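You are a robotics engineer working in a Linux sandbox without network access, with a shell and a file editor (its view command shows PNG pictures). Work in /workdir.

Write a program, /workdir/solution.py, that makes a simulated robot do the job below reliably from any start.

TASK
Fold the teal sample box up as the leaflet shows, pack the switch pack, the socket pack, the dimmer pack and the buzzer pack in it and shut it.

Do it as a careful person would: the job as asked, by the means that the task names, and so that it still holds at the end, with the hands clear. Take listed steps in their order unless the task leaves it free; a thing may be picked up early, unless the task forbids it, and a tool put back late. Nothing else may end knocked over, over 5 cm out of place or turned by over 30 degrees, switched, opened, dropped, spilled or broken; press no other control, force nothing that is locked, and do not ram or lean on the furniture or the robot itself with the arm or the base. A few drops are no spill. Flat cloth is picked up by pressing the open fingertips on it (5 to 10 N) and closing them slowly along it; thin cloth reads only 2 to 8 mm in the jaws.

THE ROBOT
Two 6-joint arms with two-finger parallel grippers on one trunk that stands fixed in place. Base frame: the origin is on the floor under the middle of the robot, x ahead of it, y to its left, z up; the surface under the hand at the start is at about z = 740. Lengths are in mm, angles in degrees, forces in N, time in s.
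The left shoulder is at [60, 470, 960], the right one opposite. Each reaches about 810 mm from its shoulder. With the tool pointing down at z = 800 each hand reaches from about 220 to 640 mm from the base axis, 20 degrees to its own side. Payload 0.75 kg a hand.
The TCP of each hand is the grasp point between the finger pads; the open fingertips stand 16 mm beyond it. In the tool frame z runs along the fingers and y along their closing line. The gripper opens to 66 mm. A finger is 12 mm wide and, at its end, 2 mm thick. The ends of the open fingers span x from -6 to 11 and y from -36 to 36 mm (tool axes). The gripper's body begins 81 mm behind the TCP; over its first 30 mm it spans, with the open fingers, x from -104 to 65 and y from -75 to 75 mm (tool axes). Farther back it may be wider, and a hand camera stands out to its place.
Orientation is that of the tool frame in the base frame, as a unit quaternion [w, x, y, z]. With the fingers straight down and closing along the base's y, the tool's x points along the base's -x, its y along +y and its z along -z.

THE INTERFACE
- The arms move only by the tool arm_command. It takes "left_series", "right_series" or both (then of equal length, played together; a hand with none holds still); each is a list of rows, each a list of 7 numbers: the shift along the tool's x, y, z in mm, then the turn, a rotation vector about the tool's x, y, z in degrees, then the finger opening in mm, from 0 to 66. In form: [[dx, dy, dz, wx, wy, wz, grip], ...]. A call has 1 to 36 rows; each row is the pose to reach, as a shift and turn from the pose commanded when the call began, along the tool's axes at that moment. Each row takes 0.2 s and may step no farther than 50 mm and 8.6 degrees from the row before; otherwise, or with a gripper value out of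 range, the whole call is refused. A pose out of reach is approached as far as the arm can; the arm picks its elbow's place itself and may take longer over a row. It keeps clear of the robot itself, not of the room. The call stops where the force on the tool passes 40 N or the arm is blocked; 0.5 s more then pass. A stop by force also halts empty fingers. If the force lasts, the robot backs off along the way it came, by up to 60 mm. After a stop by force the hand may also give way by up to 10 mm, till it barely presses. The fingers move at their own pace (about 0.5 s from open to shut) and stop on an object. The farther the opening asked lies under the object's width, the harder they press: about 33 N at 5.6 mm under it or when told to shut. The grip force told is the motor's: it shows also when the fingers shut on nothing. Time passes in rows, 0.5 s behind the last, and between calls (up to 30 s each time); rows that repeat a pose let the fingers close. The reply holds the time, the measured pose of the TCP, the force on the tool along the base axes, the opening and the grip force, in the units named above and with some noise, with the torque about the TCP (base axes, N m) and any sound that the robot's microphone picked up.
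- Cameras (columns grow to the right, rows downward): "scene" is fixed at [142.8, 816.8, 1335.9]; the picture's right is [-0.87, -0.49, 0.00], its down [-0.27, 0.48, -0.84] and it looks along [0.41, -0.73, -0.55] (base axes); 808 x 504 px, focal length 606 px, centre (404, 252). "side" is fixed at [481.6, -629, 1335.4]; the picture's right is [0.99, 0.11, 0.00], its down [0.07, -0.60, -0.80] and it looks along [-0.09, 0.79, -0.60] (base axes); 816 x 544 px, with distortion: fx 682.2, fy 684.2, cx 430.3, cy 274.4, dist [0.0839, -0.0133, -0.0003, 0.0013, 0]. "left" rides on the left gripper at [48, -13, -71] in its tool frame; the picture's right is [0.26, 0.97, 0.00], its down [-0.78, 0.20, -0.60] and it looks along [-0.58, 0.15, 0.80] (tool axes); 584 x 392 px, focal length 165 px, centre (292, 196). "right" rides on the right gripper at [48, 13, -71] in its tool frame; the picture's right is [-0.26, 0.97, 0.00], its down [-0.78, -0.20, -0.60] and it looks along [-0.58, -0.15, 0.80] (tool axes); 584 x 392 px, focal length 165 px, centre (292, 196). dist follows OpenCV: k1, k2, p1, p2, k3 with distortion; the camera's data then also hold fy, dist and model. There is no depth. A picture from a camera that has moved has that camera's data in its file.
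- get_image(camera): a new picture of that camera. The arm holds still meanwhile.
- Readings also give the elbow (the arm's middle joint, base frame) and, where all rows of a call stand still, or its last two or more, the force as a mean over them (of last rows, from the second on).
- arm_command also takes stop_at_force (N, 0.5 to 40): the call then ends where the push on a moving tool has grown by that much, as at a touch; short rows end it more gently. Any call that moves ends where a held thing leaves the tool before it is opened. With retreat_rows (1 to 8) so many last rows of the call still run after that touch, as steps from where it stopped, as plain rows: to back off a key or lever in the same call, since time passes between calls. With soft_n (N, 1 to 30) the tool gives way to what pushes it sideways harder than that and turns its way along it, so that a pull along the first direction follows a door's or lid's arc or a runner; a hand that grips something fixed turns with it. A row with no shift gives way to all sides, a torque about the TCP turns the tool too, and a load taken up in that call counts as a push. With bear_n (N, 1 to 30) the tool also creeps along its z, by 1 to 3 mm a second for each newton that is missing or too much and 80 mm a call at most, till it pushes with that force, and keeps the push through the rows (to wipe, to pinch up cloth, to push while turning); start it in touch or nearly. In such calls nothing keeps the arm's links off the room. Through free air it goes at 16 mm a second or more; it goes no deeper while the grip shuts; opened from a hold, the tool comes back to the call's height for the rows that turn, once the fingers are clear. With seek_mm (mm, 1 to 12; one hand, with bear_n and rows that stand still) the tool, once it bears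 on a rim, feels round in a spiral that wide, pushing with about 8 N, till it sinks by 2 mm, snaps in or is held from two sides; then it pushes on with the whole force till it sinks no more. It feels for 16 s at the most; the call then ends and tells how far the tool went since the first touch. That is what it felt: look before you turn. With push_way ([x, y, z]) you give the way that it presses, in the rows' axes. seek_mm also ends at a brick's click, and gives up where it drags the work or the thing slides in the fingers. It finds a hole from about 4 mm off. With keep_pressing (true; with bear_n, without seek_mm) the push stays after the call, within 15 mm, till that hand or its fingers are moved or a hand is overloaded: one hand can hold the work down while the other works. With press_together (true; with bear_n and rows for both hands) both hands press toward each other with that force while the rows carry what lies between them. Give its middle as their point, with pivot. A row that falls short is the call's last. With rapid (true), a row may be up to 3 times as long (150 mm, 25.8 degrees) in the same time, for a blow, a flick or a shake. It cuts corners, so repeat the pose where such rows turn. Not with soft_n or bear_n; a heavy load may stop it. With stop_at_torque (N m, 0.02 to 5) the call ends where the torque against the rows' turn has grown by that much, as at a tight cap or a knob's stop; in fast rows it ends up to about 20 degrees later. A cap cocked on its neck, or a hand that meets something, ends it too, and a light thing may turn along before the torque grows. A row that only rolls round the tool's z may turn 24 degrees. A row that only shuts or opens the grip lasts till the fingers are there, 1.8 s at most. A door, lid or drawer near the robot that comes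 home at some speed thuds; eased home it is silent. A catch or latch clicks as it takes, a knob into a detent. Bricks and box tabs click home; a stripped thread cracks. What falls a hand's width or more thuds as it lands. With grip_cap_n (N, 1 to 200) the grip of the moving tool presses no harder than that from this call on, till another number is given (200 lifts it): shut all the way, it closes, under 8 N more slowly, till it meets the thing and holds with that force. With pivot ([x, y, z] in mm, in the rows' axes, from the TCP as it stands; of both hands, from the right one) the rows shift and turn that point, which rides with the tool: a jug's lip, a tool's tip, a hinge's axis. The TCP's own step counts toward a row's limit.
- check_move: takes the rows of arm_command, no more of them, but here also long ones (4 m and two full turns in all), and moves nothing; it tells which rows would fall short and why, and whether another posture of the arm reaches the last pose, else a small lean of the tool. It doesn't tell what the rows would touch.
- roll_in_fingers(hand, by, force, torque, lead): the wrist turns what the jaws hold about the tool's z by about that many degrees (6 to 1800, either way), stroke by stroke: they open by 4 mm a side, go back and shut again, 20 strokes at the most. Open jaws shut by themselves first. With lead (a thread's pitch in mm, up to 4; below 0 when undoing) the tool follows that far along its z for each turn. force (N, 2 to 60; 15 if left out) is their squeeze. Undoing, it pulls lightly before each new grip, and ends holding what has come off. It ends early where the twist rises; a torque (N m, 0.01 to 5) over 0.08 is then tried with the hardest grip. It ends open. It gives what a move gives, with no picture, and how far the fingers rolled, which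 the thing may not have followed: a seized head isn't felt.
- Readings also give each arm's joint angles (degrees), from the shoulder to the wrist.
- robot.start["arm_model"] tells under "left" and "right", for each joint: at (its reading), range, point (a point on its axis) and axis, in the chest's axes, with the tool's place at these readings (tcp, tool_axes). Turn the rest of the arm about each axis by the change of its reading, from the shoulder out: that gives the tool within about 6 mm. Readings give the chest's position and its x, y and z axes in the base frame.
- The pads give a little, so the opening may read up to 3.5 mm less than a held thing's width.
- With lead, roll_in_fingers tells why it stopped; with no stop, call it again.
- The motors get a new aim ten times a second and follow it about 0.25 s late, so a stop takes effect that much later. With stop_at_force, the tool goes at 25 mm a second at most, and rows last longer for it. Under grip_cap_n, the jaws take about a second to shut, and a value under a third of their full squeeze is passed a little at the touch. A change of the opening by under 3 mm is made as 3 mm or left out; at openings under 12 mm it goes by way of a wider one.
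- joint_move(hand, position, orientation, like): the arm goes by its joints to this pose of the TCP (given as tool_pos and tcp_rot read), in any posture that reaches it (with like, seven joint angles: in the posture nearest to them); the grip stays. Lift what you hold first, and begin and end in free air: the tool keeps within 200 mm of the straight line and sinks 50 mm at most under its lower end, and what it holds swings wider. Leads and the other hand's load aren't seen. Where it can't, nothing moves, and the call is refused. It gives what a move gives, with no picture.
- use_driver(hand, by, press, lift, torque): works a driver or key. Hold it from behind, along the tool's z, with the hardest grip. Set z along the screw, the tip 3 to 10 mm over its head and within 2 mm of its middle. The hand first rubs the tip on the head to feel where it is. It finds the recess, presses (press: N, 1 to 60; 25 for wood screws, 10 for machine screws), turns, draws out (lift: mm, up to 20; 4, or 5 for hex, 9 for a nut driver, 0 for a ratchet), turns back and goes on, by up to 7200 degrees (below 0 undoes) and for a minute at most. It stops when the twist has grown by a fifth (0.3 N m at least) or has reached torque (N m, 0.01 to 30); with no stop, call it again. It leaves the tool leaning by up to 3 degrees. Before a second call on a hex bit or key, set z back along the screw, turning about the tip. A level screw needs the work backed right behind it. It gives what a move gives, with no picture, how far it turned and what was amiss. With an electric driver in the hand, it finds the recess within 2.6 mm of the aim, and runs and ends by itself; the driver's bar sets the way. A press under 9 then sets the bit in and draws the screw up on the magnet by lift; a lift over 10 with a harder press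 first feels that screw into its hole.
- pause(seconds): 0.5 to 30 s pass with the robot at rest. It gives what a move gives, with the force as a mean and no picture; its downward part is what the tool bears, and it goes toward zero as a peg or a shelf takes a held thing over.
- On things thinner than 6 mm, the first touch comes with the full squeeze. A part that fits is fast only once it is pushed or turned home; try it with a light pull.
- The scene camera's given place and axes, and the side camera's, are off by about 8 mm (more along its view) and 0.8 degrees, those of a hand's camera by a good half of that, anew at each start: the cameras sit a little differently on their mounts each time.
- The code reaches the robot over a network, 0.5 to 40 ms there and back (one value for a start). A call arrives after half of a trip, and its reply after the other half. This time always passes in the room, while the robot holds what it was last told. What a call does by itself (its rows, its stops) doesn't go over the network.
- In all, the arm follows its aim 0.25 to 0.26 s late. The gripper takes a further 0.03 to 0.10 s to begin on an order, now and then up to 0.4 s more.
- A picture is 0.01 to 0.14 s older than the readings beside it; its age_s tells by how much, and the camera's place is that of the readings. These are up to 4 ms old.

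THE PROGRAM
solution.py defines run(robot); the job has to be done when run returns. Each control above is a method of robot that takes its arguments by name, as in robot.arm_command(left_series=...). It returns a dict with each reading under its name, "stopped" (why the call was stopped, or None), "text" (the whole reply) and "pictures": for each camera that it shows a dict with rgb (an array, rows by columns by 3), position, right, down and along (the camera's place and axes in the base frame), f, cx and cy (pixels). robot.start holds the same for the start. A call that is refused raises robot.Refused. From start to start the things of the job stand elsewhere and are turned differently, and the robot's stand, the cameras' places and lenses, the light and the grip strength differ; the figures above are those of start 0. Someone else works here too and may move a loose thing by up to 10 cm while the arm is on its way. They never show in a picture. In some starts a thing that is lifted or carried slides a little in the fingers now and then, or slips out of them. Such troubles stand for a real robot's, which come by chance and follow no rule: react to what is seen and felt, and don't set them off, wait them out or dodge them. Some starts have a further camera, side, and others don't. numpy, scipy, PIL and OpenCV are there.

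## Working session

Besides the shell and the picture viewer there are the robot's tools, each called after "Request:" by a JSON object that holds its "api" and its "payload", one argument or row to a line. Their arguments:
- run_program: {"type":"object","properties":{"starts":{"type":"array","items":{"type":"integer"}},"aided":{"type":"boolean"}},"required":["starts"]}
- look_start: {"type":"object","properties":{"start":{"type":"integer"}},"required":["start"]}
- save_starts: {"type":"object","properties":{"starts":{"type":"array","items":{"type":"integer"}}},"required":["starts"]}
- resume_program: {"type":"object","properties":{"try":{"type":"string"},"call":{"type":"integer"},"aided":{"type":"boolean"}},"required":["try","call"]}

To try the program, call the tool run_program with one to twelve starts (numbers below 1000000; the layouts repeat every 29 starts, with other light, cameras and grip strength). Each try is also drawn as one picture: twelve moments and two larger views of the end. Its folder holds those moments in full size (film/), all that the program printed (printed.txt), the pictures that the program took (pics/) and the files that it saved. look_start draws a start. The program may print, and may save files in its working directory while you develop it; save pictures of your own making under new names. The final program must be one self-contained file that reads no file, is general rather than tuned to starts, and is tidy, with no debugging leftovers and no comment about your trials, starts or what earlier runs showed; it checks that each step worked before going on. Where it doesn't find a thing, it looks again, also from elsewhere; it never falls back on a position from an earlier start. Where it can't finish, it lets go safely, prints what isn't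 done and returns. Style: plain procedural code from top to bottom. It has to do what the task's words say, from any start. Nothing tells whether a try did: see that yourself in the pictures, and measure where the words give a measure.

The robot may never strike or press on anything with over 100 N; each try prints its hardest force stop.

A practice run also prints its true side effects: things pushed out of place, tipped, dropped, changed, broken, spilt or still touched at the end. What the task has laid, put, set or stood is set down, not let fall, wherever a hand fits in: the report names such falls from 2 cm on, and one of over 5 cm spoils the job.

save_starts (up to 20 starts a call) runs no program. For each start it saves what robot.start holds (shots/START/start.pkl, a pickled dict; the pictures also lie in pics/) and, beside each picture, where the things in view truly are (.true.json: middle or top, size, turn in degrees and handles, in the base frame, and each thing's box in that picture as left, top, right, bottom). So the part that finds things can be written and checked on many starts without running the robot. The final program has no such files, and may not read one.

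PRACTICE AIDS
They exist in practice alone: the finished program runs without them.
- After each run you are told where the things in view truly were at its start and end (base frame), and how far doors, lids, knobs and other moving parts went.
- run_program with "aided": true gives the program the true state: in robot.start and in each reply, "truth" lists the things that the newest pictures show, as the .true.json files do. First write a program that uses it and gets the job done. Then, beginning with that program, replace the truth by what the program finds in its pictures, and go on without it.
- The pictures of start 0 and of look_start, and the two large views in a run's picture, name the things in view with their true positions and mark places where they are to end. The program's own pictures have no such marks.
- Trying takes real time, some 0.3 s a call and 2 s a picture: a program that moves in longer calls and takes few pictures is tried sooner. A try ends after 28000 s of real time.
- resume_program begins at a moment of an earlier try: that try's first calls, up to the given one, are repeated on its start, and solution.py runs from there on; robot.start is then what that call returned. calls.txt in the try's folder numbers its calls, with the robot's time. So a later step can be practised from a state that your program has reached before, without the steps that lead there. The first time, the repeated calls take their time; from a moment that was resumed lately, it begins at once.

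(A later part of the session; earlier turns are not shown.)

```bash
cd /workdir/src; cat a_base.py c_model.py
```

```text
"""Fold the teal sample box, pack the four packs in it and shut it.

Lengths are in mm, angles in degrees and forces in N. The box frame has its origin on the table under the middle of
the box's floor, y toward the lid and z up. A pose is (position, rotation, finger opening) of a tool.
"""
import functools
import itertools
import re

import cv2
import numpy as np
from scipy.ndimage import map_coordinates
from scipy.optimize import least_squares
from scipy.spatial import cKDTree
from scipy.spatial.transform import Rotation

S = {}  # all that is known about the robot and the scene, filled in by run()


class GiveUp(Exception):
    """The job cannot go on; the text says why."""


# ---------------------------------------------------------------- geometry

EX, EY, EZ = np.eye(3)
TABLE = 740.0


def sin(a):
    return np.sin(np.radians(a))


def cos(a):
    return np.cos(np.radians(a))


def atan(y, x):
    return np.degrees(np.arctan2(y, x))


def wrap(a):
    return (a + 180) % 360 - 180


def norm(v):
    return np.linalg.norm(v, axis=-1)


def unit(v):
    v = np.asarray(v, float)
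    return v / norm(v)[..., None]


def rot(axis, a):
    """Rotation matrices about the coordinate axis 0, 1 or 2."""
    R = np.zeros(np.shape(a) + (3, 3))
    i, j = (axis + 1) % 3, (axis + 2) % 3
    R[..., axis, axis] = 1
    R[..., i, i] = R[..., j, j] = cos(a)
    R[..., j, i] = sin(a)
    R[..., i, j] = -sin(a)
    return R


def exp_rot(v):
    return Rotation.from_rotvec(np.radians(v)).as_matrix()


def log_rot(R):
    return np.degrees(Rotation.from_matrix(R).as_rotvec())


def frame(z, y):
    """The rotation with this z axis and, as nearly as may be, this y axis."""
    z = unit(z)
    y = unit(y - z * np.dot(y, z))
    return np.column_stack([np.cross(y, z), y, z])


def placed(points, spot):
    """Points of a thing's own frame in the base frame, when it lies on the table at spot = (x, y, yaw)."""
    return np.asarray(points) @ rot(2, spot[2]).T + [spot[0], spot[1], TABLE]


def placed_at_each(points, spots):
    return points @ np.swapaxes(rot(2, spots[:, 2]), 1, 2) + (spots * [1, 1, 0] + TABLE * EZ)[:, None]


def unplaced(points, spot):
    return (np.asarray(points) - [spot[0], spot[1], TABLE]) @ rot(2, spot[2])


def placed_pose(pose, spot):
    return placed(pose[0], spot), rot(2, spot[2]) @ pose[1], pose[2]


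def grid(*ranges):
    return np.array(list(itertools.product(*ranges)), float)


def beyond(polygon, points):
    """How far points lie outside a convex, anticlockwise polygon (below zero inside)."""
    along = unit(np.roll(polygon, -1, 0) - polygon)
    out = np.c_[along[:, 1], -along[:, 0]]
    return (points[..., :2] @ out.T - (polygon * out).sum(1)).max(-1)


def hull(points):
    return cv2.convexHull(np.asarray(points, np.float32)[:, :2].copy())[:, 0].astype(float)


def gaps_between(a, b):
    return np.sqrt(np.maximum((a * a).sum(1)[:, None] + (b * b).sum(1) - 2 * a @ b.T, 0))


def cuboid_distance(points, middle, half):
    return norm(np.maximum(np.abs(points - middle) - half, 0))


# ---------------------------------------------------------------- the arms

HANDS = ("left", "right")
OTHER = {"left": "right", "right": "left"}
SIDE = {"left": 1, "right": -1}
SHOULDER = {hand: np.array([60.0, 470 * SIDE[hand], 960]) for hand in HANDS}
UPPER, CRANK, FORE, WRIST = 300.0, 59.55, 300.0, 199.7
JOINT_LOW = np.array([-175, -104, 2, -175, -105, -175.0])
JOINT_HIGH = np.array([175, 70, 178, 175, 126, 175.0])
TIP = np.array([3.8, 0, 16])  # the middle of the fingertips' edge in the tool frame
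DOWN = np.diag([-1.0, 1, -1])
# Balls (x, y, z, radius) that cover one finger and the gripper's body with its cameras, in the tool frame.
FINGER = np.array([[3, 2, 8, 7], [1, 7, -12, 13], [0, 13, -34, 20], [0, 17, -58, 26]], float)
BODY = np.array([[0, y, -90, 23] for y in (-60, -30, 0, 30, 60)] + [
    [50, 0, -84, 24], [-90, 0, -120, 34], [-55, 0, -125, 27], [-10, 0, -120, 33], [0, 0, -160, 37], [0, 0, -200, 35]])
RADII = np.r_[FINGER[:, 3], FINGER[:, 3], BODY[:, 3], [31] * 5]
CHEST = (200, 835)  # front and top of the trunk's plate


def forward(hand, q):
    """The tool's position and rotation for any array of joint angles."""
    s, q = SIDE[hand], np.moveaxis(q, -1, 0)
    R = rot(2, -s * q[0]) @ rot(1, q[1])
    p = SHOULDER[hand] + R @ [CRANK, 0, UPPER]
    R = R @ rot(1, q[2] - 90)
    p = p + FORE * R[..., 0]
    R = R @ rot(0, -s * q[3]) @ rot(1, q[4]) @ rot(0, -s * q[5])
    return p + WRIST * R[..., 0], R @ rot(1, 90)


def inverse(hand, p, R):
    """Joint angles for any array of tool poses, the wrist's distance from the shoulder, and the elbow's place."""
    s = SIDE[hand]
    d = p - WRIST * R[..., 2] - SHOULDER[hand]
    azimuth, out, stretch = atan(d[..., 1], d[..., 0]), norm(d[..., :2]), norm(d)
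    upper = np.hypot(UPPER, CRANK)
    spread = np.arccos(np.clip((upper ** 2 + stretch ** 2 - FORE ** 2) / (2 * upper * stretch), -1, 1))
    rise = atan(d[..., 2], out) + np.degrees(spread)
    lift = 90 - rise - atan(CRANK, UPPER)
    dip = -atan(d[..., 2] - upper * sin(rise), out - upper * cos(rise))
    M = np.swapaxes(rot(2, azimuth) @ rot(1, dip), -1, -2) @ R @ rot(1, -90)
    q = np.stack([-s * azimuth, lift, dip - lift + 90, -s * atan(M[..., 1, 0], -M[..., 2, 0]),
                  np.degrees(np.arccos(np.clip(M[..., 0, 0], -1, 1))), -s * atan(M[..., 0, 1], M[..., 0, 2])], -1)
    elbow = SHOULDER[hand] + upper * np.stack([cos(rise) * cos(azimuth), cos(rise) * sin(azimuth), sin(rise)], -1)
    return q, stretch, elbow


def jacobian(hand, q, at=np.zeros(3)):
    p, R = forward(hand, q)
    p1, R1 = forward(hand, q + 0.01 * np.eye(6))
    return np.c_[p1 + R1 @ at - p - R @ at, log_rot(R1 @ R.T)].T / 0.01


def hand_balls(p, R, opening):
    """The middles of the balls that cover a hand, for any array of poses."""
    finger = FINGER[:, :3] + np.asarray(opening)[..., None, None] / 2 * EY
    body = np.broadcast_to(BODY[:, :3], finger.shape[:-2] + (len(BODY), 3))
    return p[..., None, :] + np.concatenate([finger, finger * [1, -1, 1], body], -2) @ np.swapaxes(R, -1, -2)


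def arm_balls(hand, p, R, opening):
    """The same with the forearm."""
    wrist, elbow = (p - WRIST * R[..., 2])[..., None, :], inverse(hand, p, R)[2][..., None, :]
    return np.concatenate([hand_balls(p, R, opening), wrist + (elbow - wrist) * np.c_[[.15, .3, .5, .75, 1]]], -2)


def ball_gap(a, b):
    """The least gap between two hands, each given as balls at one or more poses."""
    ra, rb = (np.resize(RADII[:x.shape[-2]], x.size // 3) for x in (a, b))
    return (gaps_between(a.reshape(-1, 3), b.reshape(-1, 3)) - ra[:, None] - rb).min()


def stacked(poses):
    return tuple(np.array(x, float) for x in zip(*poses))


def aim(point, z, y, opening, finger=0, squeeze=0):
    """The pose with tool axes z and y that has the middle between the fingertips, or finger +1 or -1, at point."""
    R = frame(z, np.asarray(y, float))
    return point - R @ (TIP + finger * opening / 2 * EY), R, max(opening - squeeze, 0)


def on_corner(pose):
    """The same with the lower corner of the fingertips at that point."""
    across = pose[1][:, 0]
    return shifted(pose, across * np.clip(across[2] * 30, -5, 5))


def shifted(pose, by, opening=None):
    return pose[0] + by, pose[1], pose[2] if opening is None else opening


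# ---------------------------------------------------------------- the box and the packs

CARD = 3.0
LENGTH = {"left side": 50.2, "right side": 50.2, "inner wall": 49, "left wing": 42, "right wing": 42, "flap": 42}
PACK = np.array([54.0, 42, 30])
PACK_COLOURS = {  # hue, the spread of the hue, least saturation
    "switch pack": (220, 17, .3), "socket pack": (25, 12, .3), "dimmer pack": (268, 26, .2), "buzzer pack": (0, 12, .3)}
PACK_PLACES = grid((34.5, -34.5), (34, -18), [0])  # clear of the flap's way behind the front wall
# How a pack may stand after a fall: its size along its own x, y and z, and the height of its foot.
ON_SIDE, ON_END = PACK[[0, 2, 1]], PACK[[2, 1, 0]]
STANCES = [(PACK, CARD), (ON_SIDE, CARD), (ON_END, CARD), (PACK, 17), (PACK, 33), (ON_SIDE, 33), (PACK, 52)]


def both_sides(half):
    return half + [(-x, y) for x, y in half[::-1]]


def blank():
    """The flat blank: name -> (parent, a point on its crease, the way from there across it, its outline)."""
    panels = {
        "floor": (None, (0, 69), (0, -1), both_sides([(84, -69), (84, 69)])),
        "front wall": ("floor", (0, -69), (0, -1), both_sides([(85, -119), (85, -69)])),
        "wall top": ("front wall", (0, -119), (0, -1), both_sides([(81.5, -126), (81.5, -119)])),
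        "inner wall": ("wall top", (0, -126), (0, -1), both_sides([(78.5, -175), (81.5, -126)])),
        "back wall": ("floor", (0, 69), (0, 1), both_sides([(84, 69), (84, 119.4)])),
        "lid": ("back wall", (0, 119.4), (0, 1), both_sides([(79.7, 119.4), (79.7, 247)])),
        "flap": ("lid", (0, 247), (0, 1), both_sides([(75, 247), (63.1, 289)]))}
    ear = [(87.5, 65.7), (132.3, 65.7), (132.3, 102.8), (122.3, 123), (87.5, 123)]
    wing = [(79.7, 124.9), (88.2, 127.1), (95.8, 132), (103.2, 139.5), (112.4, 153), (121.7, 171.2), (121.7, 224.1),
            (79.7, 240.7)]
    for side, s in (("left ", -1), ("right ", 1)):
        panels[side + "side"] = ("floor", (84 * s, 0), (s, 0), [(x * s, y) for x, y in (
            (84, -65.7), (134.2, -65.7), (134.2, 65.7), (84, 65.7))])
        panels[side + "back ear"] = (side + "side", (0, 65.7), (0, 1), [(x * s, y) for x, y in ear])
        panels[side + "front ear"] = (side + "side", (0, -65.7), (0, -1),
                                      [(x * s, -y - 3.5 * (y > 70)) for x, y in ear])
        panels[side + "wing"] = ("lid", (79.7 * s, 197), (s, 0), [(x * s, y) for x, y in wing])
    return {name: (parent, np.r_[at, CARD / 2], np.r_[way, 0.0], hull(outline))
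            for name, (parent, at, way, outline) in panels.items()}


PANELS = blank()
NAMES = list(PANELS)
FLAT = dict.fromkeys(NAMES, 0.0)  # crease angles; that of the floor is its tilt about the back wall's crease


def folded(angles):
    """For each panel the rotation and the shift that take its points from the flat blank to the box frame."""
    moves = {None: (np.eye(3), np.zeros(3))}
    for name, (parent, at, way, _) in PANELS.items():
        R, t = moves[parent]
        turn = rot(0, angles[name] * way[1]) if way[1] else rot(1, -angles[name] * way[0])
        moves[name] = (R @ turn, t + R @ (at - turn @ at))
    return np.array([moves[name][0] for name in NAMES]), np.array([moves[name][1] for name in NAMES])


def rim_samples():
    """Points along all panels' edges: panel, point, outward direction, and whether the edge is a cut one."""
    rows = []
    for i, (name, (_, _, _, outline)) in enumerate(PANELS.items()):
        creases = [(at, way) for child, (parent, at, way, _) in PANELS.items() if parent and name in (child, parent)]
        for a, b in zip(outline, np.roll(outline, -1, 0)):
            length, along = norm(b - a), unit(b - a)
            cut = not any(max(abs((end - at[:2]) @ way[:2]) for end in (a, b)) < 0.5 for at, way in creases)
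            count = int((length - 4) / 5) + 1
            for p in a + along * (2 + (np.arange(count)[:, None] + .5) / count * (length - 4)):
                tab = name == "inner wall" and p[1] < -174 and 27 < abs(p[0]) < 64
                if length > 8 and not tab:
                    rows.append((i, np.r_[p, CARD / 2], [along[1], -along[0], 0], cut))
    return [np.array(column) for column in zip(*rows)]


def face_samples():
    """Points spread over all panels: panel and point."""
    points = grid(np.arange(-128, 129, 16), np.arange(-167, 289, 16), [CARD / 2])
    return [np.array(column) for column in zip(*[
        (i, p) for i, name in enumerate(NAMES) for p in points[beyond(PANELS[name][3], points) < -3]])]


def carried_by(name):
    """Whether each panel turns with the crease of this one."""
    def hangs(panel):
        return panel is not None and (panel == name or hangs(PANELS[panel][0]))
    return np.array([hangs(panel) for panel in NAMES])


RIM_PANEL, RIM_POINT, RIM_OUT, RIM_CUT = rim_samples()
FACE_PANEL, FACE_POINT = face_samples()
CARRIED = np.array([carried_by(name) for name in NAMES])


def bent(moves, panels, points):
    """Points of the flat blank in the box frame."""
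    return np.einsum("nij,nj->ni", moves[0][panels], points) + moves[1][panels]


def card_points(angles):
    """Points all over the card, in the box frame."""
    return bent(folded(angles), np.r_[RIM_PANEL[::2], FACE_PANEL], np.r_[RIM_POINT[::2], FACE_POINT])


def rest_after(angle):
    """Where a crease springs back to after it was folded this far."""
    return max(0.63 * angle - 11, 0)


# ---------------------------------------------------------------- hand poses for each step, in the box frame

def lever_pose(name, way, inset, height, tilt, opening, squeeze=0):
    """One fingertip stands inset from a panel's crease, and the hand tilts so that the other one comes over it."""
    roll, along = way
    _, at, out, _ = PANELS[name]
    point = at * [1, 1, 0] + along * np.cross(EZ, out) - inset * out + height * EZ
    z, y = out * sin(tilt) - EZ * cos(tilt), out * cos(tilt) + EZ * sin(tilt)
    return aim(point, z, -roll * y, opening, roll, squeeze)


def lever_stroke(name, start, end, short=0):
    """The inset and the rows (panel angle, tilt, opening) that fold a panel as far as one grip can."""
    length = LENGTH[name]
    inset = min((63.2 if start < 12 else 61) - length * cos(start) - sin(start) * (1.5 - .114 * length), length + 4)
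    if name == "inner wall":  # pinning the narrow wall top at first keeps its crease from taking the bend
        inset = min(inset, 4.5 if start < 12 else 36)
    inset -= short
    along, tilt, bite, rows = np.linspace(1, length, 50), -133 / (length + inset) * (start < 8), None, []
    for angle in np.arange(start, end + 1):
        x = along * cos(angle) + 1.5 * sin(angle) + inset
        z = along * sin(angle) - 1.5 * cos(angle) - (1 if angle < 12 else 1.5)
        if bite is None:
            bite = max(0, z[-1] * cos(tilt) - x[-1] * sin(tilt))
        elif angle - tilt < 60:
            tilt = atan(z[-1], x[-1]) - np.degrees(np.arcsin(bite / np.hypot(x[-1], z[-1])))
        else:
            tilt += np.clip(min(40, atan(z[33], x[33])) - tilt, -2, 1)
        depth, across = z * cos(tilt) - x * sin(tilt), x * cos(tilt) + z * sin(tilt)
        rows.append((angle, tilt, (across - .114 * depth)[depth >= min(0, depth.max())].max() - 1))
        if tilt > 41 or (inset < length and across[-1] < 18):
            break
    return inset, rows


def press_pose(way, height=0):
    """Shut fingertips on a point, with the hand leaning toward an azimuth."""
    point, azimuth, lean, roll = way
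    R = rot(2, azimuth) @ rot(1, lean) @ DOWN @ rot(2, roll)
    return on_corner(aim(np.add(point, height * EZ), R[:, 2], R[:, 1], 0))


def ear_pose(name, way, angle, opening=0, height=0):
    """A pinch on an ear of an upright side."""
    roll, lean = way
    sx, sy = PANELS[PANELS[name][0]][2][0], PANELS[name][2][1]
    out, face = np.array([-sx * sin(angle), sy * cos(angle), 0]), np.array([sx * cos(angle), sy * sin(angle), 0])
    point = [sx * 85, sy * 65.7, 27 + height] + 42 * out
    return aim(point, out * sin(lean) - EZ * cos(lean), roll * face, opening)


def front_pose(way, y, z, lean, opening=0, finger=0, squeeze=0):
    """Jaws across the front wall, leaning outward; finger 1 is the inner one."""
    roll, x, sway = way
    R = rot(1, sway) @ rot(0, lean)
    return aim(np.array([x, y, z]), -R[:, 2], roll * R[:, 1], opening, roll * finger, squeeze)


def roll_pose(way, y, z, lean, outer):
    """The inner fingertip at y and z, and the outer one at its own y."""
    return front_pose(way, y, z, lean, (y - outer) / cos(lean), 1)


def lift_pose(way, y, z):
    """The outer fingertip at y and z, with the inner wall standing between the jaws."""
    return front_pose(way, y, z, 40, 60, -1)


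# The ways that lift the front wall by its far end, that stand it up with the inner wall over the ears, and that take
# the inner wall down inside. The front wall stays short of upright, so that the sides can close in and the ears sink.
LIFT = [(-168, 5), (-130, 4.5), (-128.5, 10), (-127, 18), (-122, 27), (-113, 34), (-100, 39), (-87, 41), (-76, 41)]
STAND_UP = [(-140, 120, 42, -170), (-140, 61, 42, -170), (-100, 63, 42, -130), (-70, 66, 42, -100),
            (-43, 66, 42, -73.5)]
ROLL_DOWN = [(-42, 57, 33, -73.5), (-43, 49, 24, -73.5), (-46, 41, 12, -73), (-49, 35, 0, -73), (-52, 29, 0, -73)]


def seat_pose(way, height, aside=0):
    """Shut fingertips across the top of the rolled front wall."""
    roll, x, sway, lean = way
    R = rot(1, sway) @ rot(0, -lean)
    return aim(np.array([x, aside - 63, 55.5 + height]), -R[:, 2], roll * R[:, 0], 0)


def tip_up_pose(way, angle, opening=0, height=0):
    """A pinch on the front wall while the tray is tipped up about the back wall's crease."""
    p, R, _ = front_pose(way, -65.5, 16 + height, 0)
    at, turn = PANELS["floor"][1], rot(0, -angle)
    return at + turn @ (p - at), turn @ R, opening


def wall_pose(way, opening=0, height=0):
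    """A pinch on an upright wall, to slide the box by."""
    name, along, roll, sway = way
    _, at, out, _ = PANELS[name]
    side = np.cross(EZ, out)
    point = at * [1, 1, 0] + along * side + (18 + height) * EZ - out * (3.5 if name == "front wall" else -1)
    return aim(point, -side * sin(sway) - EZ * cos(sway), roll * out, opening)


def lid_hand(way, y, z, tilt, opening, finger):
    """Jaws across the back wall, leaning back; finger 1 is the rear one."""
    roll, x = way
    return aim(np.array([x, y, z]), rot(0, -tilt) @ -EZ, roll * rot(0, -tilt) @ EY, opening, roll * finger)


def lid_pose(way, back, lid, along):
    """The front finger on the outside of the lid, so far along it, with the back wall and the lid at these angles."""
    point = np.array([69, CARD / 2]) + sum(length * np.array([cos(a), sin(a)]) for length, a in (
        (50.4, back), (along, back + lid), (2.5, back + lid - 90)))
    return lid_hand(way, *point, 35, 66, -1)


def corner_pose(way, tilt, behind=0):
    """The rear finger behind the back wall, and the front one tilted down on the lid."""
    return lid_hand(way, 71.5 + behind, 38 + behind / 2, tilt, 60 + behind, 1)


def guide_pose(way, y, z):
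    """The helping hand's fingertips, from the front: before the front wall or the lid's flap."""
    roll, azimuth = way
    R = rot(2, azimuth) @ rot(1, 45) @ DOWN
    return aim(np.array([0, y, z]), R[:, 2], roll * R[:, 1], 24 * (azimuth == -90))


def pack_grips(turns, leans, size=PACK):
    """The grips (turn, lean, width) on a pack that stands with this size."""
    return [(turn, lean, size[round(turn / 90) % 2]) for turn in turns for lean in leans]


def squared(way, tipped=False):
    """The grip on a pack once the jaws have turned it square; a tipped pack is leant over till it would lie down."""
    return 90 * round(way[0] / 90), way[1] - 52 * np.sign(way[1]) * (tipped and way[2] > PACK[2]), way[2]


def pack_width(way):
    return way[2] + abs(way[0] - squared(way)[0]) * 0.6


def pack_pose(way, height=0, spare=12):
    """A grip on a pack, in the pack's frame; turn 0 and 180 take it by its length."""
    turn, lean, _ = way
    R = rot(2, turn + 90) @ rot(1, lean) @ DOWN
    point = (height + 12) * EZ + 8 * sin(lean) * (rot(2, turn + 90) @ -EX)
    return aim(point, R[:, 2], R[:, 1], pack_width(way) + spare)
```

```bash
cd /workdir/src; sed -n 1,330p g_skill.py
```

```text
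# ---------------------------------------------------------------- making room

def on_box(pose):
    return placed_pose(pose, S["box"])


def come_to(hand, pose):
    """Bring a hand to a pose over the box and look. False if the box has been moved meanwhile."""
    spot, goal, now = S["box"], on_box(pose), wanted(hand)
    if norm(goal[0] - now[0]) > 50 or norm(log_rot(goal[1] @ now[1].T)) > 25:
        travel(hand, goal)
        see_box(hand)
        if apart(spot, S["box"]) < 20 and norm(wanted(hand)[0] - goal[0]) > 20:
            travel(hand, on_box(pose))
    return apart(spot, S["box"]) < 20


def pinch(hand, pose, thickest, force):
    """Come down with open jaws and shut them on card. Whether they hold some."""
    go(hand, [on_box(pose)], grip_cap_n=force)
    settle(hand, 1.5)
    go(hand, [on_box(shifted(pose, 0, 0))], hold=4, touching=True)
    return 0.8 < width(hand) < thickest


def take(name, hand, grip):
    """Look at a pack from close by and grip it. False if it does not lie as planned or is not gripped."""
    spot, stance, low = S["packs"][name], stance_of(name), grip_height(name)
    spare = 9 if is_inside(spot) else 12
    rest(OTHER[hand])
    travel(hand, placed_pose(pack_pose(grip, low + 62), spot))
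    direct = look_for_pack(name, hand)
    seen = S["packs"][name] = np.r_[S["packs"][name][:2], spot[2] + wrap(2 * (S["packs"][name][2] - spot[2])) / 2]
    if norm((seen - spot)[:2]) > (20 if direct else 8) or abs(seen[2] - spot[2]) > 20 or (
            stance_of(name)[0] is not stance[0] or stance_of(name)[1] != stance[1]):
        return False
    if not direct:
        travel(hand, placed_pose(pack_pose(grip, low + 62), seen))
    go(hand, [placed_pose(pack_pose(grip, low + height, spare), seen) for height in (40, 26)], grip_cap_n=12)
    settle(hand)
    go(hand, [placed_pose(pack_pose(grip, low, spare), seen)])
    reached = norm(tip_of(measured(hand)) - tip_of(wanted(hand))) < 6
    if reached:
        seen = S["packs"][name] = seen + (grip[0] - squared(grip)[0]) * EZ
        grip = squared(grip)
        go(hand, [placed_pose(pack_pose(grip, low, -15), seen)], hold=4, touching=True)
    if reached and holds_pack(hand, grip):
        return True
    go(hand, [placed_pose(pack_pose(grip, low + height, spare), seen) for height in (0, 0, 0, 62)])
    return False


def holds_pack(hand, grip):
    return abs(width(hand) - pack_width(squared(grip))) < 5


def move_pack(hand, grip, spot, height):
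    """Bring a gripped pack over a spot, through free air. False if it slips out of the fingers."""
    for _ in range(3):
        if holds_pack(hand, grip) and travel(hand, placed_pose(pack_pose(grip, height, -15), spot), carrying=True):
            return holds_pack(hand, grip)
    return False


def set_down(hand, grip, spot, height):
    """Lower a gripped pack and let it go. False, with the pack raised again, if it meets something on the way."""
    pose = placed_pose(pack_pose(grip, height, -15), spot)
    go(hand, [shifted(pose, 7 * EZ)], carrying=True, touching=True)
    if holds_pack(hand, grip) and measured(hand)[0][2] > pose[0][2] + 17:
        go(hand, [shifted(pose, 66 * EZ)], carrying=True)
        return False
    go(hand, [pose], push=-3 * EZ, step=4, carrying=True)
    if not holds_pack(hand, grip):
        return False
    go(hand, [placed_pose(pack_pose(grip, height, 8), spot)], hold=2, touching=True)
    go(hand, [placed_pose(pack_pose(grip, height + up, 8), spot) for up in (25, 68)])
    return True


def carry(name, hand, grip, goal):
    """Take a pack to a spot on the table or in the box, and see where it is then. Whether it was set down there."""
    if not take(name, hand, grip):
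        return False
    (size, floor), low, tipped, into = stance_of(name), grip_height(name), is_tipped(name), is_inside(goal)
    grip, landing, start, place = squared(grip), squared(grip, tipped), S["packs"].pop(name), on_floor(goal)
    height = (low - floor + 12) * cos(52) if landing != grip else low - floor + CARD * into
    p, R, _ = pack_pose(grip, low - floor)
    S[hand]["cargo"] = (grid((-.5, 0, .5), (-.5, 0, .5), (0, 1)) * size - p) @ R
    go(hand, [placed_pose(pack_pose(grip, low + (62 if is_inside(start) else 14), -15), start)], carrying=True)
    done = move_pack(hand, landing, goal, height + (66 if into else 14))
    spot, unseen = S["box"], done and into and not glance_at_box(hand)
    if done and into:
        goal, done = np.r_[placed(place * [1, 1, 0], S["box"])[:2], place[2] + S["box"][2]], apart(spot, S["box"]) < 25
        if done:
            go(hand, [placed_pose(pack_pose(landing, height + 54, -15), goal)], carrying=True)
            settle(hand, 1.5)
    done = done and set_down(hand, landing, goal, height)
    returned = not done and move_pack(hand, grip, start, low + 66) and set_down(hand, grip, start, low)
    S[hand]["cargo"] = np.zeros((0, 3))
    S["packs"][name] = np.array(goal) if done else start if returned else np.r_[tip_of(measured(hand))[:2], 0]
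    if not (done or returned):
        go(hand, [shifted(wanted(hand), max(TABLE + 105 - tip_of(wanted(hand))[2], 1) * EZ, 66)])
    if done and not (into or tipped or floor > CARD):
        S["stance"].pop(name, None)
    else:
        S["stance"][name] = STANCES[0]
        look_for_pack(name, hand)
    if unseen:
        see_box(hand)
    return done


def put_aside(name, avoided):
    """Move a pack out of the way of these points. Whether that could be done."""
    for _ in range(6):
        move = aside_move(name, avoided)
        if move is None or carry(name, *move):
            return move is not None
    return False


def slide_box(struck, legs):
    """Slide the box by a wall along these legs, after clearing the packs from its way."""
    let_up()
    if not all(put_aside(name, swept_by(legs)) for name in struck):
        return
    for leg in legs:
        hand, way = wall_grip(leg, S["packs"]) or wall_grip(leg)
        rest(OTHER[hand])
        if not come_to(hand, wall_pose(way, 36, 65)):
            return
        go(hand, [on_box(wall_pose(way, 36, 50))])
        if pinch(hand, wall_pose(way, 36), 12, 25):
            go(hand, [placed_pose(wall_pose(way), spot) for spot in leg[1:]], step=16, turn=4.5, touching=True)
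            tip, R, _ = measured(hand)
            yaw = log_rot(R @ wall_pose(way)[1].T)[2]
            S["box"] = np.r_[(tip - rot(2, yaw) @ wall_pose(way)[0])[:2], yaw]
        go(hand, [on_box(wall_pose(way, 30, height)) for height in (0, 0, 0, 45, 75)])
        see_box(hand)


def make_room(steps, needed=1):
    """Slide the box, if it has a wall to be taken by, till the first so many of these steps have room."""
    for least in (ROOMY - 3, ENOUGH, ENOUGH, ENOUGH):
        if roomy_steps(steps[:needed], S["box"], least)[0] == needed:
            return
        slides = max(S["angles"][name] for name in SIDES) > 65 and S["angles"]["floor"] <= 10
        route = slides and better_spot(steps, needed)
        if not route or roomy_steps(steps, route[1][-1][-1])[0] <= roomy_steps(steps, S["box"], least)[0]:
            return
        slide_box(*route)


def plan_for(step):
    """The hand, its way and the other hand's way for a step. Packs that are in the way are put aside."""
    if S["plan"] is None or S["plan"][0] != step or apart(S["plan"][1], S["box"]) > 20:
        make_room(WORK[WORK.index(step):WORK.index("roll") + 1] or WORK[WORK.index(step):])
        for _ in range(4):
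            way = best_way(step, S["box"], S["packs"])
            tight = way or best_way(step, S["box"], (), 0)
            if tight is None:
                raise GiveUp(f"no hand reaches the box for the {step}")
            balls = stroke_balls(step, *tight[2:])
            gaps = {name: (pack_distance(balls, name) - RADII[:balls.shape[1]]).min() for name in S["packs"]}
            if way or min(gaps.values(), default=0) >= 0:
                break
            let_up()
            if not put_aside(min(gaps, key=gaps.get), balls.reshape(-1, 3)):
                raise GiveUp(f"a pack is in the way for the {step} and cannot be moved")
        S["plan"] = step, S["box"], tight[2:]
    hand, way, helper = S["plan"][2]
    if S["holding"] != (OTHER[hand], helper):
        let_up()
    if helper is None:
        rest(OTHER[hand])
    return hand, way, helper


def hold_down(hand, way, pose_at, force):
    """Let a hand press the box on the table; pose_at gives its pose at a height. False if the box has been moved."""
    if S["holding"] != (hand, way):
        if not come_to(hand, pose_at(75)):
            return False
        go(hand, [on_box(pose_at(60)), on_box(pose_at(5))])
        settle(hand, 1.5)
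    if not np.any(S[hand]["load"]):
        go(hand, [on_box(pose_at(1))], push=-force * EZ)
    S["holding"] = hand, way
    return True


def make_way(hand, helper_pose):
    """Send the working hand away if it is where the helping hand has to go."""
    if not is_holding(OTHER[hand]):
        poses = stacked([on_box(helper_pose), on_box(shifted(helper_pose, 75 * EZ))])
        if ball_gap(arm_balls(OTHER[hand], *poses), arm_balls(hand, *wanted(hand))) < 15:
            rest(hand)


# ---------------------------------------------------------------- folding

# For each lever-folded panel: how far a stroke goes, the rest angle wanted and the least one.
LEVERED = {"left side": (136, 81, 72), "right side": (136, 81, 72), "inner wall": (112, 50, 42),
           "left wing": (172, 94, 90), "right wing": (172, 94, 90), "flap": (110, 56, 50)}


def lever(name, hand, way, start, end, tighter):
    """One stroke: a fingertip pins the card beside the crease while the other lifts the panel's edge over it."""
    inset, rows = lever_stroke(name, start, end)
    out, slid = rot(2, S["box"][2]) @ PANELS[name][2], 0
    hard = rows[-1][0] > 95 or (name == "inner wall" and start >= 12)

    def pose(height, tilt, opening, squeeze=0, back=0):
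        return on_box(lever_pose(name, way, inset - slid + back, height, tilt, opening, squeeze))

    _, tilt, gap = rows[0]
    edge, span = LENGTH[name] * sin(start), min(66, gap + 5) if start < 12 else 66
    spare = min(60 - LENGTH[name] * cos(start) - 1.5 * sin(start) - inset, 0)
    go(hand, [pose(edge + 14, tilt, span, back=spare * (start > 20))], grip_cap_n=14 if hard else 8, step=35)
    if start > 20:
        settle(hand, 1.5)
        go(hand, [pose(edge - 8, tilt, span, back=spare)])
    for _ in range(3):
        slid = 0
        go(hand, [pose(7, tilt, span)], hold=1)
        settle(hand)
        go(hand, [pose(5, tilt, span, back=0.5)], push=-4 * EZ)
        go(hand, [pose(4, tilt, span, back=0.5)], push=-10 * EZ)
        slid = np.clip((tip_of(measured(hand), way[0]) - tip_of(pose(4, tilt, span), way[0])) @ out, 0, inset / 3)
        rows = lever_stroke(name, start, end, slid + tighter)[1]
        gap = rows[0][2]
        go(hand, [pose(4, tilt, gap, 5)], push=-10 * EZ - 2 * out, hold=2)
        if start >= 8 or -4 < width(hand) - gap < 2.5 + tighter:
            break
        go(hand, [pose(8, tilt, width(hand))])
        tilt += 0.7 * np.sign(width(hand) - gap)
    rows = rows[:0:-4][::-1]
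    go(hand, [pose(4, *row[1:], 4) for row in rows], push=-(16 if hard else 14) * EZ - 3 * out)
    reached = atan(measured(hand)[1][:, 2] @ out, -measured(hand)[1][2, 2]), width(hand)
    rows = [row for row in rows if row[1] < reached[0] + 4 and row[2] > reached[1] - 8] or rows[:1]
    back = [row for row in rows[::-2] if row[0] > 0.55 * rows[-1][0] + 3] or rows[-1:]
    angle, tilt, gap = back[-1]
    wide = min(66, gap + 10)
    leave = [pose(8, tilt, gap, -2), pose(9, tilt, wide), pose(9 + 10 * cos(tilt), tilt, wide, back=10 * sin(tilt)),
             pose(LENGTH[name] * sin(angle) + 12, 0, 66), pose(145 if name == "flap" else 90, 0, 66)]
    clear = go(hand, [pose(4, *row[1:]) for row in back], push=-8 * EZ) and go(hand, leave)
    for _ in range(3):
        clear = clear or (go(hand, [shifted(measured(hand), 7 * EZ)]) and go(hand, leave[1:]))
    return rows[-1][0]


def is_raised(name):
    """Whether this is a part of the lid, and the lid does not lie on the table."""
    return name in LID_PARTS and S["angles"]["back wall"] - S["angles"]["floor"] > 12


def fold_panel(name):
    """Lever a panel over, stroke by stroke, till it rests far enough up."""
    (end, goal, least), idle = LEVERED[name], 0
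    for _ in range(14):
        start = S["angles"][name]
        if start >= goal or ((idle > 1 or is_raised(name)) and start >= least) or idle > 5:
            break
        if is_raised(name):
            tip_tray("tip down", (42,))
        hand, way, _ = plan_for(name)
        if not come_to(hand, lever_pose(name, way, lever_stroke(name, start, end)[0], 90, 0, 66)) or is_raised(name):
            continue
        start = max(S["angles"][name], 0)
        reached = lever(name, hand, way, start, min(end, 135) if start < 55 else end, 2 * (idle % 3) * (start < 8))
        expected = max(start, rest_after(reached))
        S["angles"][name] = (start + expected) / 2
        see_box(hand, {name: max(6, (expected - start) / 3)})
        idle += S["angles"][name] < start + 1.5
    if S["angles"][name] < least:
        raise GiveUp(f"the {name} does not stay up")


def fold_sides():
    ways = {name: best_way(name, S["box"], (), 0) for name in SIDES}
    for name in sorted(SIDES, key=lambda name: -ways[name][1] if ways[name] and ways[name][1] < ROOMY else (
            -ROOMY if ways[name] else 99)):
        fold_panel(name)


def fold_ear(name):
    """Pinch an ear and turn it far enough in that it rests square to its side."""
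    side, goal = PANELS[name][0], 86 if "back" in name else 83
    for attempt in range(6):
        if S["angles"][name] >= goal - 2 * attempt + 2:
            return
        if S["angles"][side] < 70 and all(S["angles"][ear] < 20 for ear in EARS if PANELS[ear][0] == side):
            fold_panel(side)
        hand, way, helper = plan_for(name)
        make_way(hand, press_pose(helper))
        if not hold_down(OTHER[hand], helper, lambda height: press_pose(helper, height), 14):
            continue
        if not come_to(hand, ear_pose(name, way, S["angles"][name], 36, 65)):
            continue
        start, leaning = S["angles"][name], PANELS[side][2] * 27 / np.tan(np.radians(S["angles"][side]))
        go(hand, [on_box(shifted(ear_pose(name, way, start, 36, 45), leaning))])
        angle = start
        if pinch(hand, shifted(ear_pose(name, way, start, 36), leaning), 5, 30):
            turned = go(hand, [on_box(ear_pose(name, way, a)) for a in np.arange(start, 173, 6)], hold=1, touching=True)
            angle = 88 if turned else np.clip(ear_angle(name, hand, way), start, 88)
            if ear_angle(name, hand, way) < 130:
                S["plan"] = None
                S["shunned"].add(helper)
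            go(hand, [on_box(ear_pose(name, way, a)) for a in np.linspace(ear_angle(name, hand, way), angle, 12)],
               touching=True)
        go(hand, [on_box(ear_pose(name, way, angle, *row)) for row in ((12, 0), (20, 0), (22, 45), (36, 70))])
        S["angles"][name] = angle * 0.95 if S["plan"] else (start + angle) / 2
        see_box(hand, {name: 8}, [{}] + [{side: guess} for guess in (62, 80) if angle == start])
    raise GiveUp(f"the {name} does not stay in")


def ear_angle(name, hand, way):
    """How far the hand that pinches an ear has turned it."""
    angles = np.arange(0, 175, 2)
    return angles[np.argmin([norm(log_rot(on_box(ear_pose(name, way, a))[1] @ measured(hand)[1].T)) for a in angles])]


def lift_front(hand, way):
    """Get the outer fingertip under the root of the inner wall, and crease the front wall by lifting that."""
    inward, poses = rot(2, S["box"][2]) @ EY, [on_box(lift_pose(way, *point)) for point in LIFT]
    go(hand, [shifted(poses[0], 55 * EZ), poses[0]], grip_cap_n=30)
    settle(hand, 1.2)
    go(hand, poses[1:2], touching=True)
    go(hand, poses[1:2], push=4 * inward, hold=1)
    go(hand, poses[2:5], push=5 * inward + 1.5 * EZ, step=5)
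```

```bash
cd /workdir/src; sed -n 330,640p g_skill.py; cat h_main.py
```

```text
    go(hand, poses[2:5], push=5 * inward + 1.5 * EZ, step=5)
    go(hand, poses[5:], push=2 * inward, step=10, hold=1)
    go(hand, [on_box(lift_pose(way, *point)) for point in ((-88, 41), (-105, 37), (-128, 34), (-132, 90))], step=10)


def roll_over(hand, way):
    """Stand the front wall up, and take the inner wall over the ears and down inside. The push it takes, or None."""
    go(hand, [on_box(roll_pose(way, *row)) for row in STAND_UP[:2]], grip_cap_n=30)
    settle(hand, 1.5)
    go(hand, [on_box(roll_pose(way, *row)) for row in STAND_UP[2:]], touching=True, step=12)
    for attempt in range(3):
        down = [on_box(shifted(roll_pose(way, *row), -2 * attempt * EY)) for row in ROLL_DOWN]
        push = bear(hand, down, 11 + 3 * attempt)
        if push is not None:
            return push
        go(hand, [shifted(down[0], 8 * EZ)], touching=True)
    return None


def squeeze_shut(hand, way, push):
    """Squeeze the inner wall to the front wall till its tabs stand over their slots. Whether they do."""
    for height in (28, 23, 18):
        go(hand, [on_box(front_pose(way, -65.5, height, 0))], push=push - 2 * EZ, hold=9, grip_cap_n=200)
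        if width(hand) < 9.8:
            return width(hand) > 5
        go(hand, [on_box(front_pose(way, -63.5, height - 5, 0, width(hand) + 4))], push=push - 3 * EZ, hold=2)
    return False


def press_top(hand, top, forces):
    """Press on the top of the rolled wall. False if the fingertips go down beside it."""
    go(hand, [top], step=4, touching=True)
    for force in forces:
        if tip_of(measured(hand))[2] < TABLE + 45 or not go(hand, [top], push=-force * EZ, hold=1):
            break
    return tip_of(measured(hand))[2] > TABLE + 45


def seat_tabs(hand, way):
    """While one hand holds the rolled wall together, the other presses on its top till the tabs click home."""
    other, helper = OTHER[hand], best_way("seat", S["box"], (), -3, (hand, way))
    if helper is None:
        return
    go(hand, [measured(hand)[:2] + (0,)], push=-11 * EZ, grip_cap_n=15)
    let_up()
    S["holding"] = hand, way
    S["angles"].update(ROLLED, **{"wall top": 60, "inner wall": 120})
    travel(other, on_box(seat_pose(helper[4], 30)))
    for aside in (0, -4, 4, -8, 8):
        aside += unplaced(tip_of(measured(hand)), S["box"])[1] + 66
        above, top = (on_box(seat_pose(helper[4], height, aside)) for height in (8, -3))
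        go(other, [above])
        settle(other, 1.2)
        on_top = press_top(other, top, (7, 14, 21))
        if on_top:
            held = measured(hand)[:2]
            for force in (10, 6):
                go(hand, [held + (0,)], hold=3, touching=True, grip_cap_n=force)
            go(hand, [held + (opening,) for opening in (12, 12, 12, 16, 16)], touching=True)
            go(other, [top], push=-20 * EZ, hold=2)
        go(other, [shifted(above, 3 * EZ)])
        if on_top or S["clicks"]:
            break
    go(other, [shifted(above, 30 * EZ), shifted(above, 30 * EZ - 50 * above[1][:, 2])])
    rest(other)
    S["holding"] = None


def roll_front():
    """Stand the front wall up, roll the inner wall over the ears and seat its tabs."""
    for _ in range(9):
        if S["angles"]["front wall"] < 8:
            fold_panel("inner wall")
        hand, way, helper = plan_for("roll")
        make_way(hand, press_pose(helper))
        if not hold_down(OTHER[hand], helper, lambda height: press_pose(helper, height), 16):
            continue
        if not come_to(hand, lift_pose(way, -168, 85)):
            continue
        if S["angles"]["front wall"] < 25:
            lift_front(hand, way)
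            see_box(hand, {"front wall": 8}, [{"front wall": angle} for angle in (0, 28, 44)])
            continue
        S["clicks"] = 0
        push = roll_over(hand, way)
        if push is not None and squeeze_shut(hand, way, push):
            seat_tabs(hand, way)
        p, R, _ = measured(hand)
        go(hand, [(p, R, S[hand]["opening"])], touching=True)
        go(hand, [(p + height * EZ, R, 56) for height in (0, 0, 0, 0, 0, 40, 75)])
        if S["clicks"]:
            S["angles"].update(ROLLED)
        see_box(hand, guesses=[ROLLED] + [{**dict.fromkeys(SIDES, 81), **dict(zip(FRONT, angles))} for angles in (
            (52, 32, 70), (50, 10, 58), (15, 5, 65)) if not S["clicks"]])
        if S["clicks"] and S["angles"]["front wall"] > 80:
            S["angles"].update(ROLLED)
            S["locked"] = tuple(ROLLED)
            S["shunned"].update(way for way in choices(EARS[0])[1][0] if way[0][1] < 100)
            return
    raise GiveUp("the front wall's tabs do not click home")


def press_tabs_home():
    """Handling the tray by its front wall eases the tabs: press them home, or roll the wall again if it has opened."""
    for aside in (0, 0, -4, 4):
        hand, way, _ = plan_for("press")
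        if come_to(hand, seat_pose(way, 40)):
            go(hand, [on_box(seat_pose(way, 8, aside))])
            settle(hand, 1.2)
            pressed = press_top(hand, on_box(seat_pose(way, -3, aside)), (7, 14, 20, 25))
            go(hand, [on_box(seat_pose(way, height, aside)) for height in (10, 50)])
            if pressed:
                return
    S["locked"] = ()
    see_box(hand, guesses=[{}, {**dict.fromkeys(SIDES, 82), **dict(zip(FRONT, (52, 40, 70)))}])
    if S["angles"]["front wall"] < 80:
        roll_front()


def tip_tray(step, angles):
    """Take the tray by its front wall, and tip it about the back wall's crease through these angles."""
    for _ in range(4):
        hand, way, _ = plan_for(step)
        if not come_to(hand, tip_up_pose(way, S["angles"]["floor"], 34, 70)):
            continue
        start = S["angles"]["floor"]
        go(hand, [on_box(tip_up_pose(way, start, 34, 50))])
        held = pinch(hand, tip_up_pose(way, start, 34), 11, 200)
        if held:
            for end in angles:
                arc = np.linspace(start, end, int(abs(end - start) / 4) + 2)[1:]
                go(hand, [on_box(shifted(tip_up_pose(way, a), -3 * EZ * (end > start))) for a in arc], touching=True)
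                start = end
        go(hand, [on_box(tip_up_pose(way, start, 34, height)) for height in (0, 0, 0, 45, 75)])
        back = max(S["angles"]["back wall"], 33 * held)
        see_box(hand, guesses=[{"floor": 0, "back wall": back - less} for less in (0, 10 * held)] + [
            {"floor": a, "back wall": a} for a in (26, 34, 42) if start > 0])
        if held:
            return
    raise GiveUp("the tray cannot be tipped")


def fold_back_wall():
    """Crease the back wall by tipping the tray up, and leave the tray tipped so that the lid lies on the table."""
    see_box(min(HANDS, key=at_rest), dict.fromkeys(EARS[2:], 8))
    for name in EARS[2:]:
        if S["angles"][name] < 81:
            fold_ear(name)
    make_room(["tip up", *LID_PARTS, "tip down"], 5)
    tip_tray("tip up", (96, 38 if roomy_steps(LID_PARTS, S["box"], ENOUGH)[0] else 0))
    if S["angles"]["back wall"] < 20:
        raise GiveUp("the back wall does not stay up")


def fold_lid_parts():
    """Fold the wings and the flap, with the tray tipped so that the lid lies on the table."""
    for k, name in enumerate(LID_PARTS):
        for _ in range(3):
            if not roomy_steps([name], S["box"], ENOUGH)[0]:
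                if S["angles"]["floor"] > 5:
                    tip_tray("tip down", (0,))
                make_room(["tip down", *LID_PARTS[k:]], 2)
            if is_raised(name):
                tip_tray("tip down", (42,))
            if not is_raised(name):
                break
            fold_back_wall()
        fold_panel(name)
    if S["angles"]["floor"] > 5:
        tip_tray("tip down", (0,))
    press_tabs_home()


# ---------------------------------------------------------------- packing and shutting

def next_move(name):
    """The (hand, grip, goal) that takes a pack into the box, or else to a spot from where that can be done."""
    places = free_places()
    if not len(places):
        raise GiveUp(f"the box has no room left for the {name}")
    reach = {hand: grip_scores(hand, BOX_GRIPS, places, name) > 0 for hand in HANDS}
    move = not is_tipped(name) and best_carry(name, places, BOX_GRIPS, 4 * sum(reach[hand].any(1) for hand in HANDS))
    if move:
        return move
    spots = free_spots(name)
    onward = np.max([np.where(reach[hand].any(0), grip_scores(hand, BOX_GRIPS, spots, name), -99).max(1)
                     for hand in HANDS], 0)
    good = (onward > 14) | is_tipped(name) | is_inside(S["packs"][name])
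    return best_carry(name, spots[good], grips_for(name), -onward[good].clip(0))


def open_the_way(name):
    """Give a hand room to take a pack, and slide the box to where that hand reaches into it."""
    for hand in HANDS:
        if pick_scores(hand, grips_for(name), name).max() > 0:
            make_room(["pack by the " + hand])
            return
    spot = S["packs"][name]
    for other in [other for other in S["packs"] if other != name and norm((S["packs"][other] - spot)[:2]) < 130][:1]:
        put_aside(other, placed(grid((-60, 60), (-60, 60), [15]), spot))


def pack_in(name):
    """Put a pack in the box, and see that it lies flat in its place. One that has fallen is taken up again."""
    if not S["packed"]:
        make_room(["pack", "lid"], 2)
    for attempt in range(12):
        move = next_move(name)
        done = move and carry(name, *move)
        spot, (size, floor) = S["packs"][name], stance_of(name)
        in_place = done and size is PACK and norm((spot - move[2])[:2]) < 9
        if is_inside(spot) and floor + size[2] < 46 and (in_place or not move or attempt > 6):
            S["packed"][name] = on_floor(S["packs"].pop(name))
            return
        if not move:
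            open_the_way(name)
    raise GiveUp(f"the {name} cannot be brought into the box")


def swing_start():
    """The angles of the back wall and the lid, and the place on the lid, at which its swing begins."""
    back, lid = S["angles"]["back wall"] - 9, np.clip(S["angles"]["lid"] - 5, 0, 45)
    return back, lid, 110 if lid < 15 else max(22, (42 - 50 * sin(back)) / sin(back + lid))


def get_behind_lid(hand, way, helper):
    """Set the other hand before the box, so that it cannot slide, and this one behind the lid."""
    behind = shifted(lid_pose(way, *swing_start()), [0, 40, 0])
    make_way(hand, guide_pose(helper, -75, 35))
    if not come_to(OTHER[hand], guide_pose(helper, -85, 110)):
        return False
    go(OTHER[hand], [on_box(guide_pose(helper, y, z)) for y, z in ((-85, 110), (-82, 35), (-75, 35))])
    S["holding"] = OTHER[hand], helper
    if not come_to(hand, shifted(behind, 95 * EZ)):
        return False
    go(hand, [on_box(behind)])
    return True


def swing_lid(hand, way):
    """Stand the back wall up and swing the lid over. Whether the rear finger gets down behind the back wall."""
    back, lid, along = swing_start()
    rising = [(angle, lid, along) for angle in np.linspace(back, 90, 12)]
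    go(hand, [on_box(lid_pose(way, *row)) for row in (*rising, *np.linspace(rising[-1], (90, 55, 58), 11))],
       touching=True)
    go(hand, [on_box(corner_pose(way, 36, 6))], hold=1, touching=True)
    S["holding"] = None
    return tip_of(measured(hand), way[0])[2] < TABLE + 49


def tuck_flap(hand, way, helper):
    """Bring the lid down from its back corner, while the other hand guides the flap in behind the front wall."""
    other = OTHER[hand]
    go(other, [on_box(guide_pose(helper, *point)) for point in ((-90, 45), (-120, 85), (-115, 125))])
    go(hand, [on_box(corner_pose(way, 37))], touching=True)
    go(other, [on_box(guide_pose(helper, -96, 115))])
    settle(other, 2)
    go(other, [on_box(guide_pose(helper, -48, 82))], step=10, touching=True)
    for tilt, point in ((33, (-50, 73)), (30, (-52, 66)), (27, (-54, 63))):
        go(other, [on_box(guide_pose(helper, *point))], touching=True)
        go(hand, [on_box(corner_pose(way, tilt))], touching=True)
    go(other, [on_box(guide_pose(helper, *point)) for point in ((-100, 75), (-130, 110))])
    go(hand, [on_box(corner_pose(way, 13))], hold=2, touching=True)
    press_lid(hand, way, 14, 66)


def press_lid(hand, way, y, opening):
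    """Press the lid home with the front fingertip, and come off it gently."""
    go(hand, [on_box(lid_hand(way, y, 52.5, 4, opening, -1))], push=-1.5 * EZ, hold=2, step=5)
    go(hand, [on_box(lid_hand(way, y + 2, z, 4, opening, -1)) for z in (53, 54.5, 56, 58, 61, 65, 70, 80)
              for _ in range(2)], touching=True)


def is_shut(hand, way):
    """Look at the lid from behind, where the least gap shows."""
    travel(hand, on_box(shifted(corner_pose(way, 37), [0, 90, 60])))
    known, locked = S["angles"], S["locked"]
    S.update(angles={**known, **SHUT}, locked=[name for name in NAMES if name != "lid"])
    fit = track_box(look(hand), S["box"], {"lid": 6})
    S.update(angles=known, locked=locked)
    return fit is not None and fit["share"] > 0.58 and fit["angles"]["lid"] > 85


def shut_lid():
    """Shut the lid, and press it down again till it is seen to stay."""
    for _ in range(7):
        hand, way, helper = plan_for("lid")
        y = next((y for y in (-30, -15, 0) if stroke_room(
            hand, stacked(lid_hand(way, y, z, 4, 0, -1) for z in (53, 120)), S["box"], ()) > ROOMY), 14)
        if S["angles"]["back wall"] + S["angles"]["lid"] >= 160:
            if not come_to(hand, lid_hand(way, y, 120, 4, 0, -1)):
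                continue
        elif not get_behind_lid(hand, way, helper):
            continue
        elif swing_lid(hand, way):
            tuck_flap(hand, way, helper)
            S["angles"].update(SHUT)
        else:
            go(hand, [shifted(wanted(hand), rot(2, S["box"][2]) @ [0, 60, up]) for up in (60, 180)])
        if S["angles"]["back wall"] + S["angles"]["lid"] >= 160:
            go(hand, [on_box(lid_hand(way, y, 85, 4, 0, -1))], hold=2)
            settle(hand, 1.5)
            press_lid(hand, way, y, 0)
            if is_shut(hand, way):
                return
        see_box(hand, {"lid": 6}, [SHUT] + [{"back wall": back, "lid": lid, "flap": flap} for back, lid, flap in (
            (87, 72, 98), (72, 55, 60), (52, 52, 60), (33, 10, 60), (14, 60, 60))], higher=110)
    raise GiveUp("the lid does not stay shut")
# ---------------------------------------------------------------- the job

WORK = [*SIDES, *EARS, "inner wall", "roll", "tip up", *LID_PARTS, "tip down", "press", "pack", "lid"]
STEPS = [("find the things", look_round, ()), ("fold the sides up", fold_sides, ()),
         *((f"turn the {name} in", fold_ear, (name,)) for name in EARS),
         ("roll the front wall over", roll_front, ()), ("fold the back wall up", fold_back_wall, ()),
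         ("fold the lid's wings and flap", fold_lid_parts, ()),
         *((f"put the {name} in", pack_in, (name,)) for name in PACK_COLOURS), ("shut the lid", shut_lid, ())]


def hands_clear():
    """Set down what a hand carries, open each hand where it is, lift it and take it out of the way."""
    S["holding"] = None
    for hand in HANDS:
        if len(S[hand]["cargo"]):
            go(hand, [shifted(wanted(hand), (TABLE + 12 - tip_of(wanted(hand))[2]) * EZ)], stop_at_force=15)
            S[hand]["cargo"] = np.zeros((0, 3))
        p, R, opening = measured(hand)
        if tip_of((p, R, opening))[2] < TABLE + 100:
            go(hand, [(p + height * EZ, R, min(opening + 12, 66)) for height in (1, 1, 1, 80)])
    for hand in HANDS:
        rest(hand)


def run(robot):
    S["robot"] = robot
    todo = list(STEPS)
    try:
        while todo:
            _, action, arguments = todo[0]
            action(*arguments)
            todo.pop(0)
    except (GiveUp, robot.Refused) as reason:
        print(f"Stopped: {reason}. Not done: " + "; ".join(step[0] for step in todo) + ".")
    try:
        hands_clear()
    except (GiveUp, robot.Refused) as reason:
        print(f"The hands stay above the table: {reason}.")
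```

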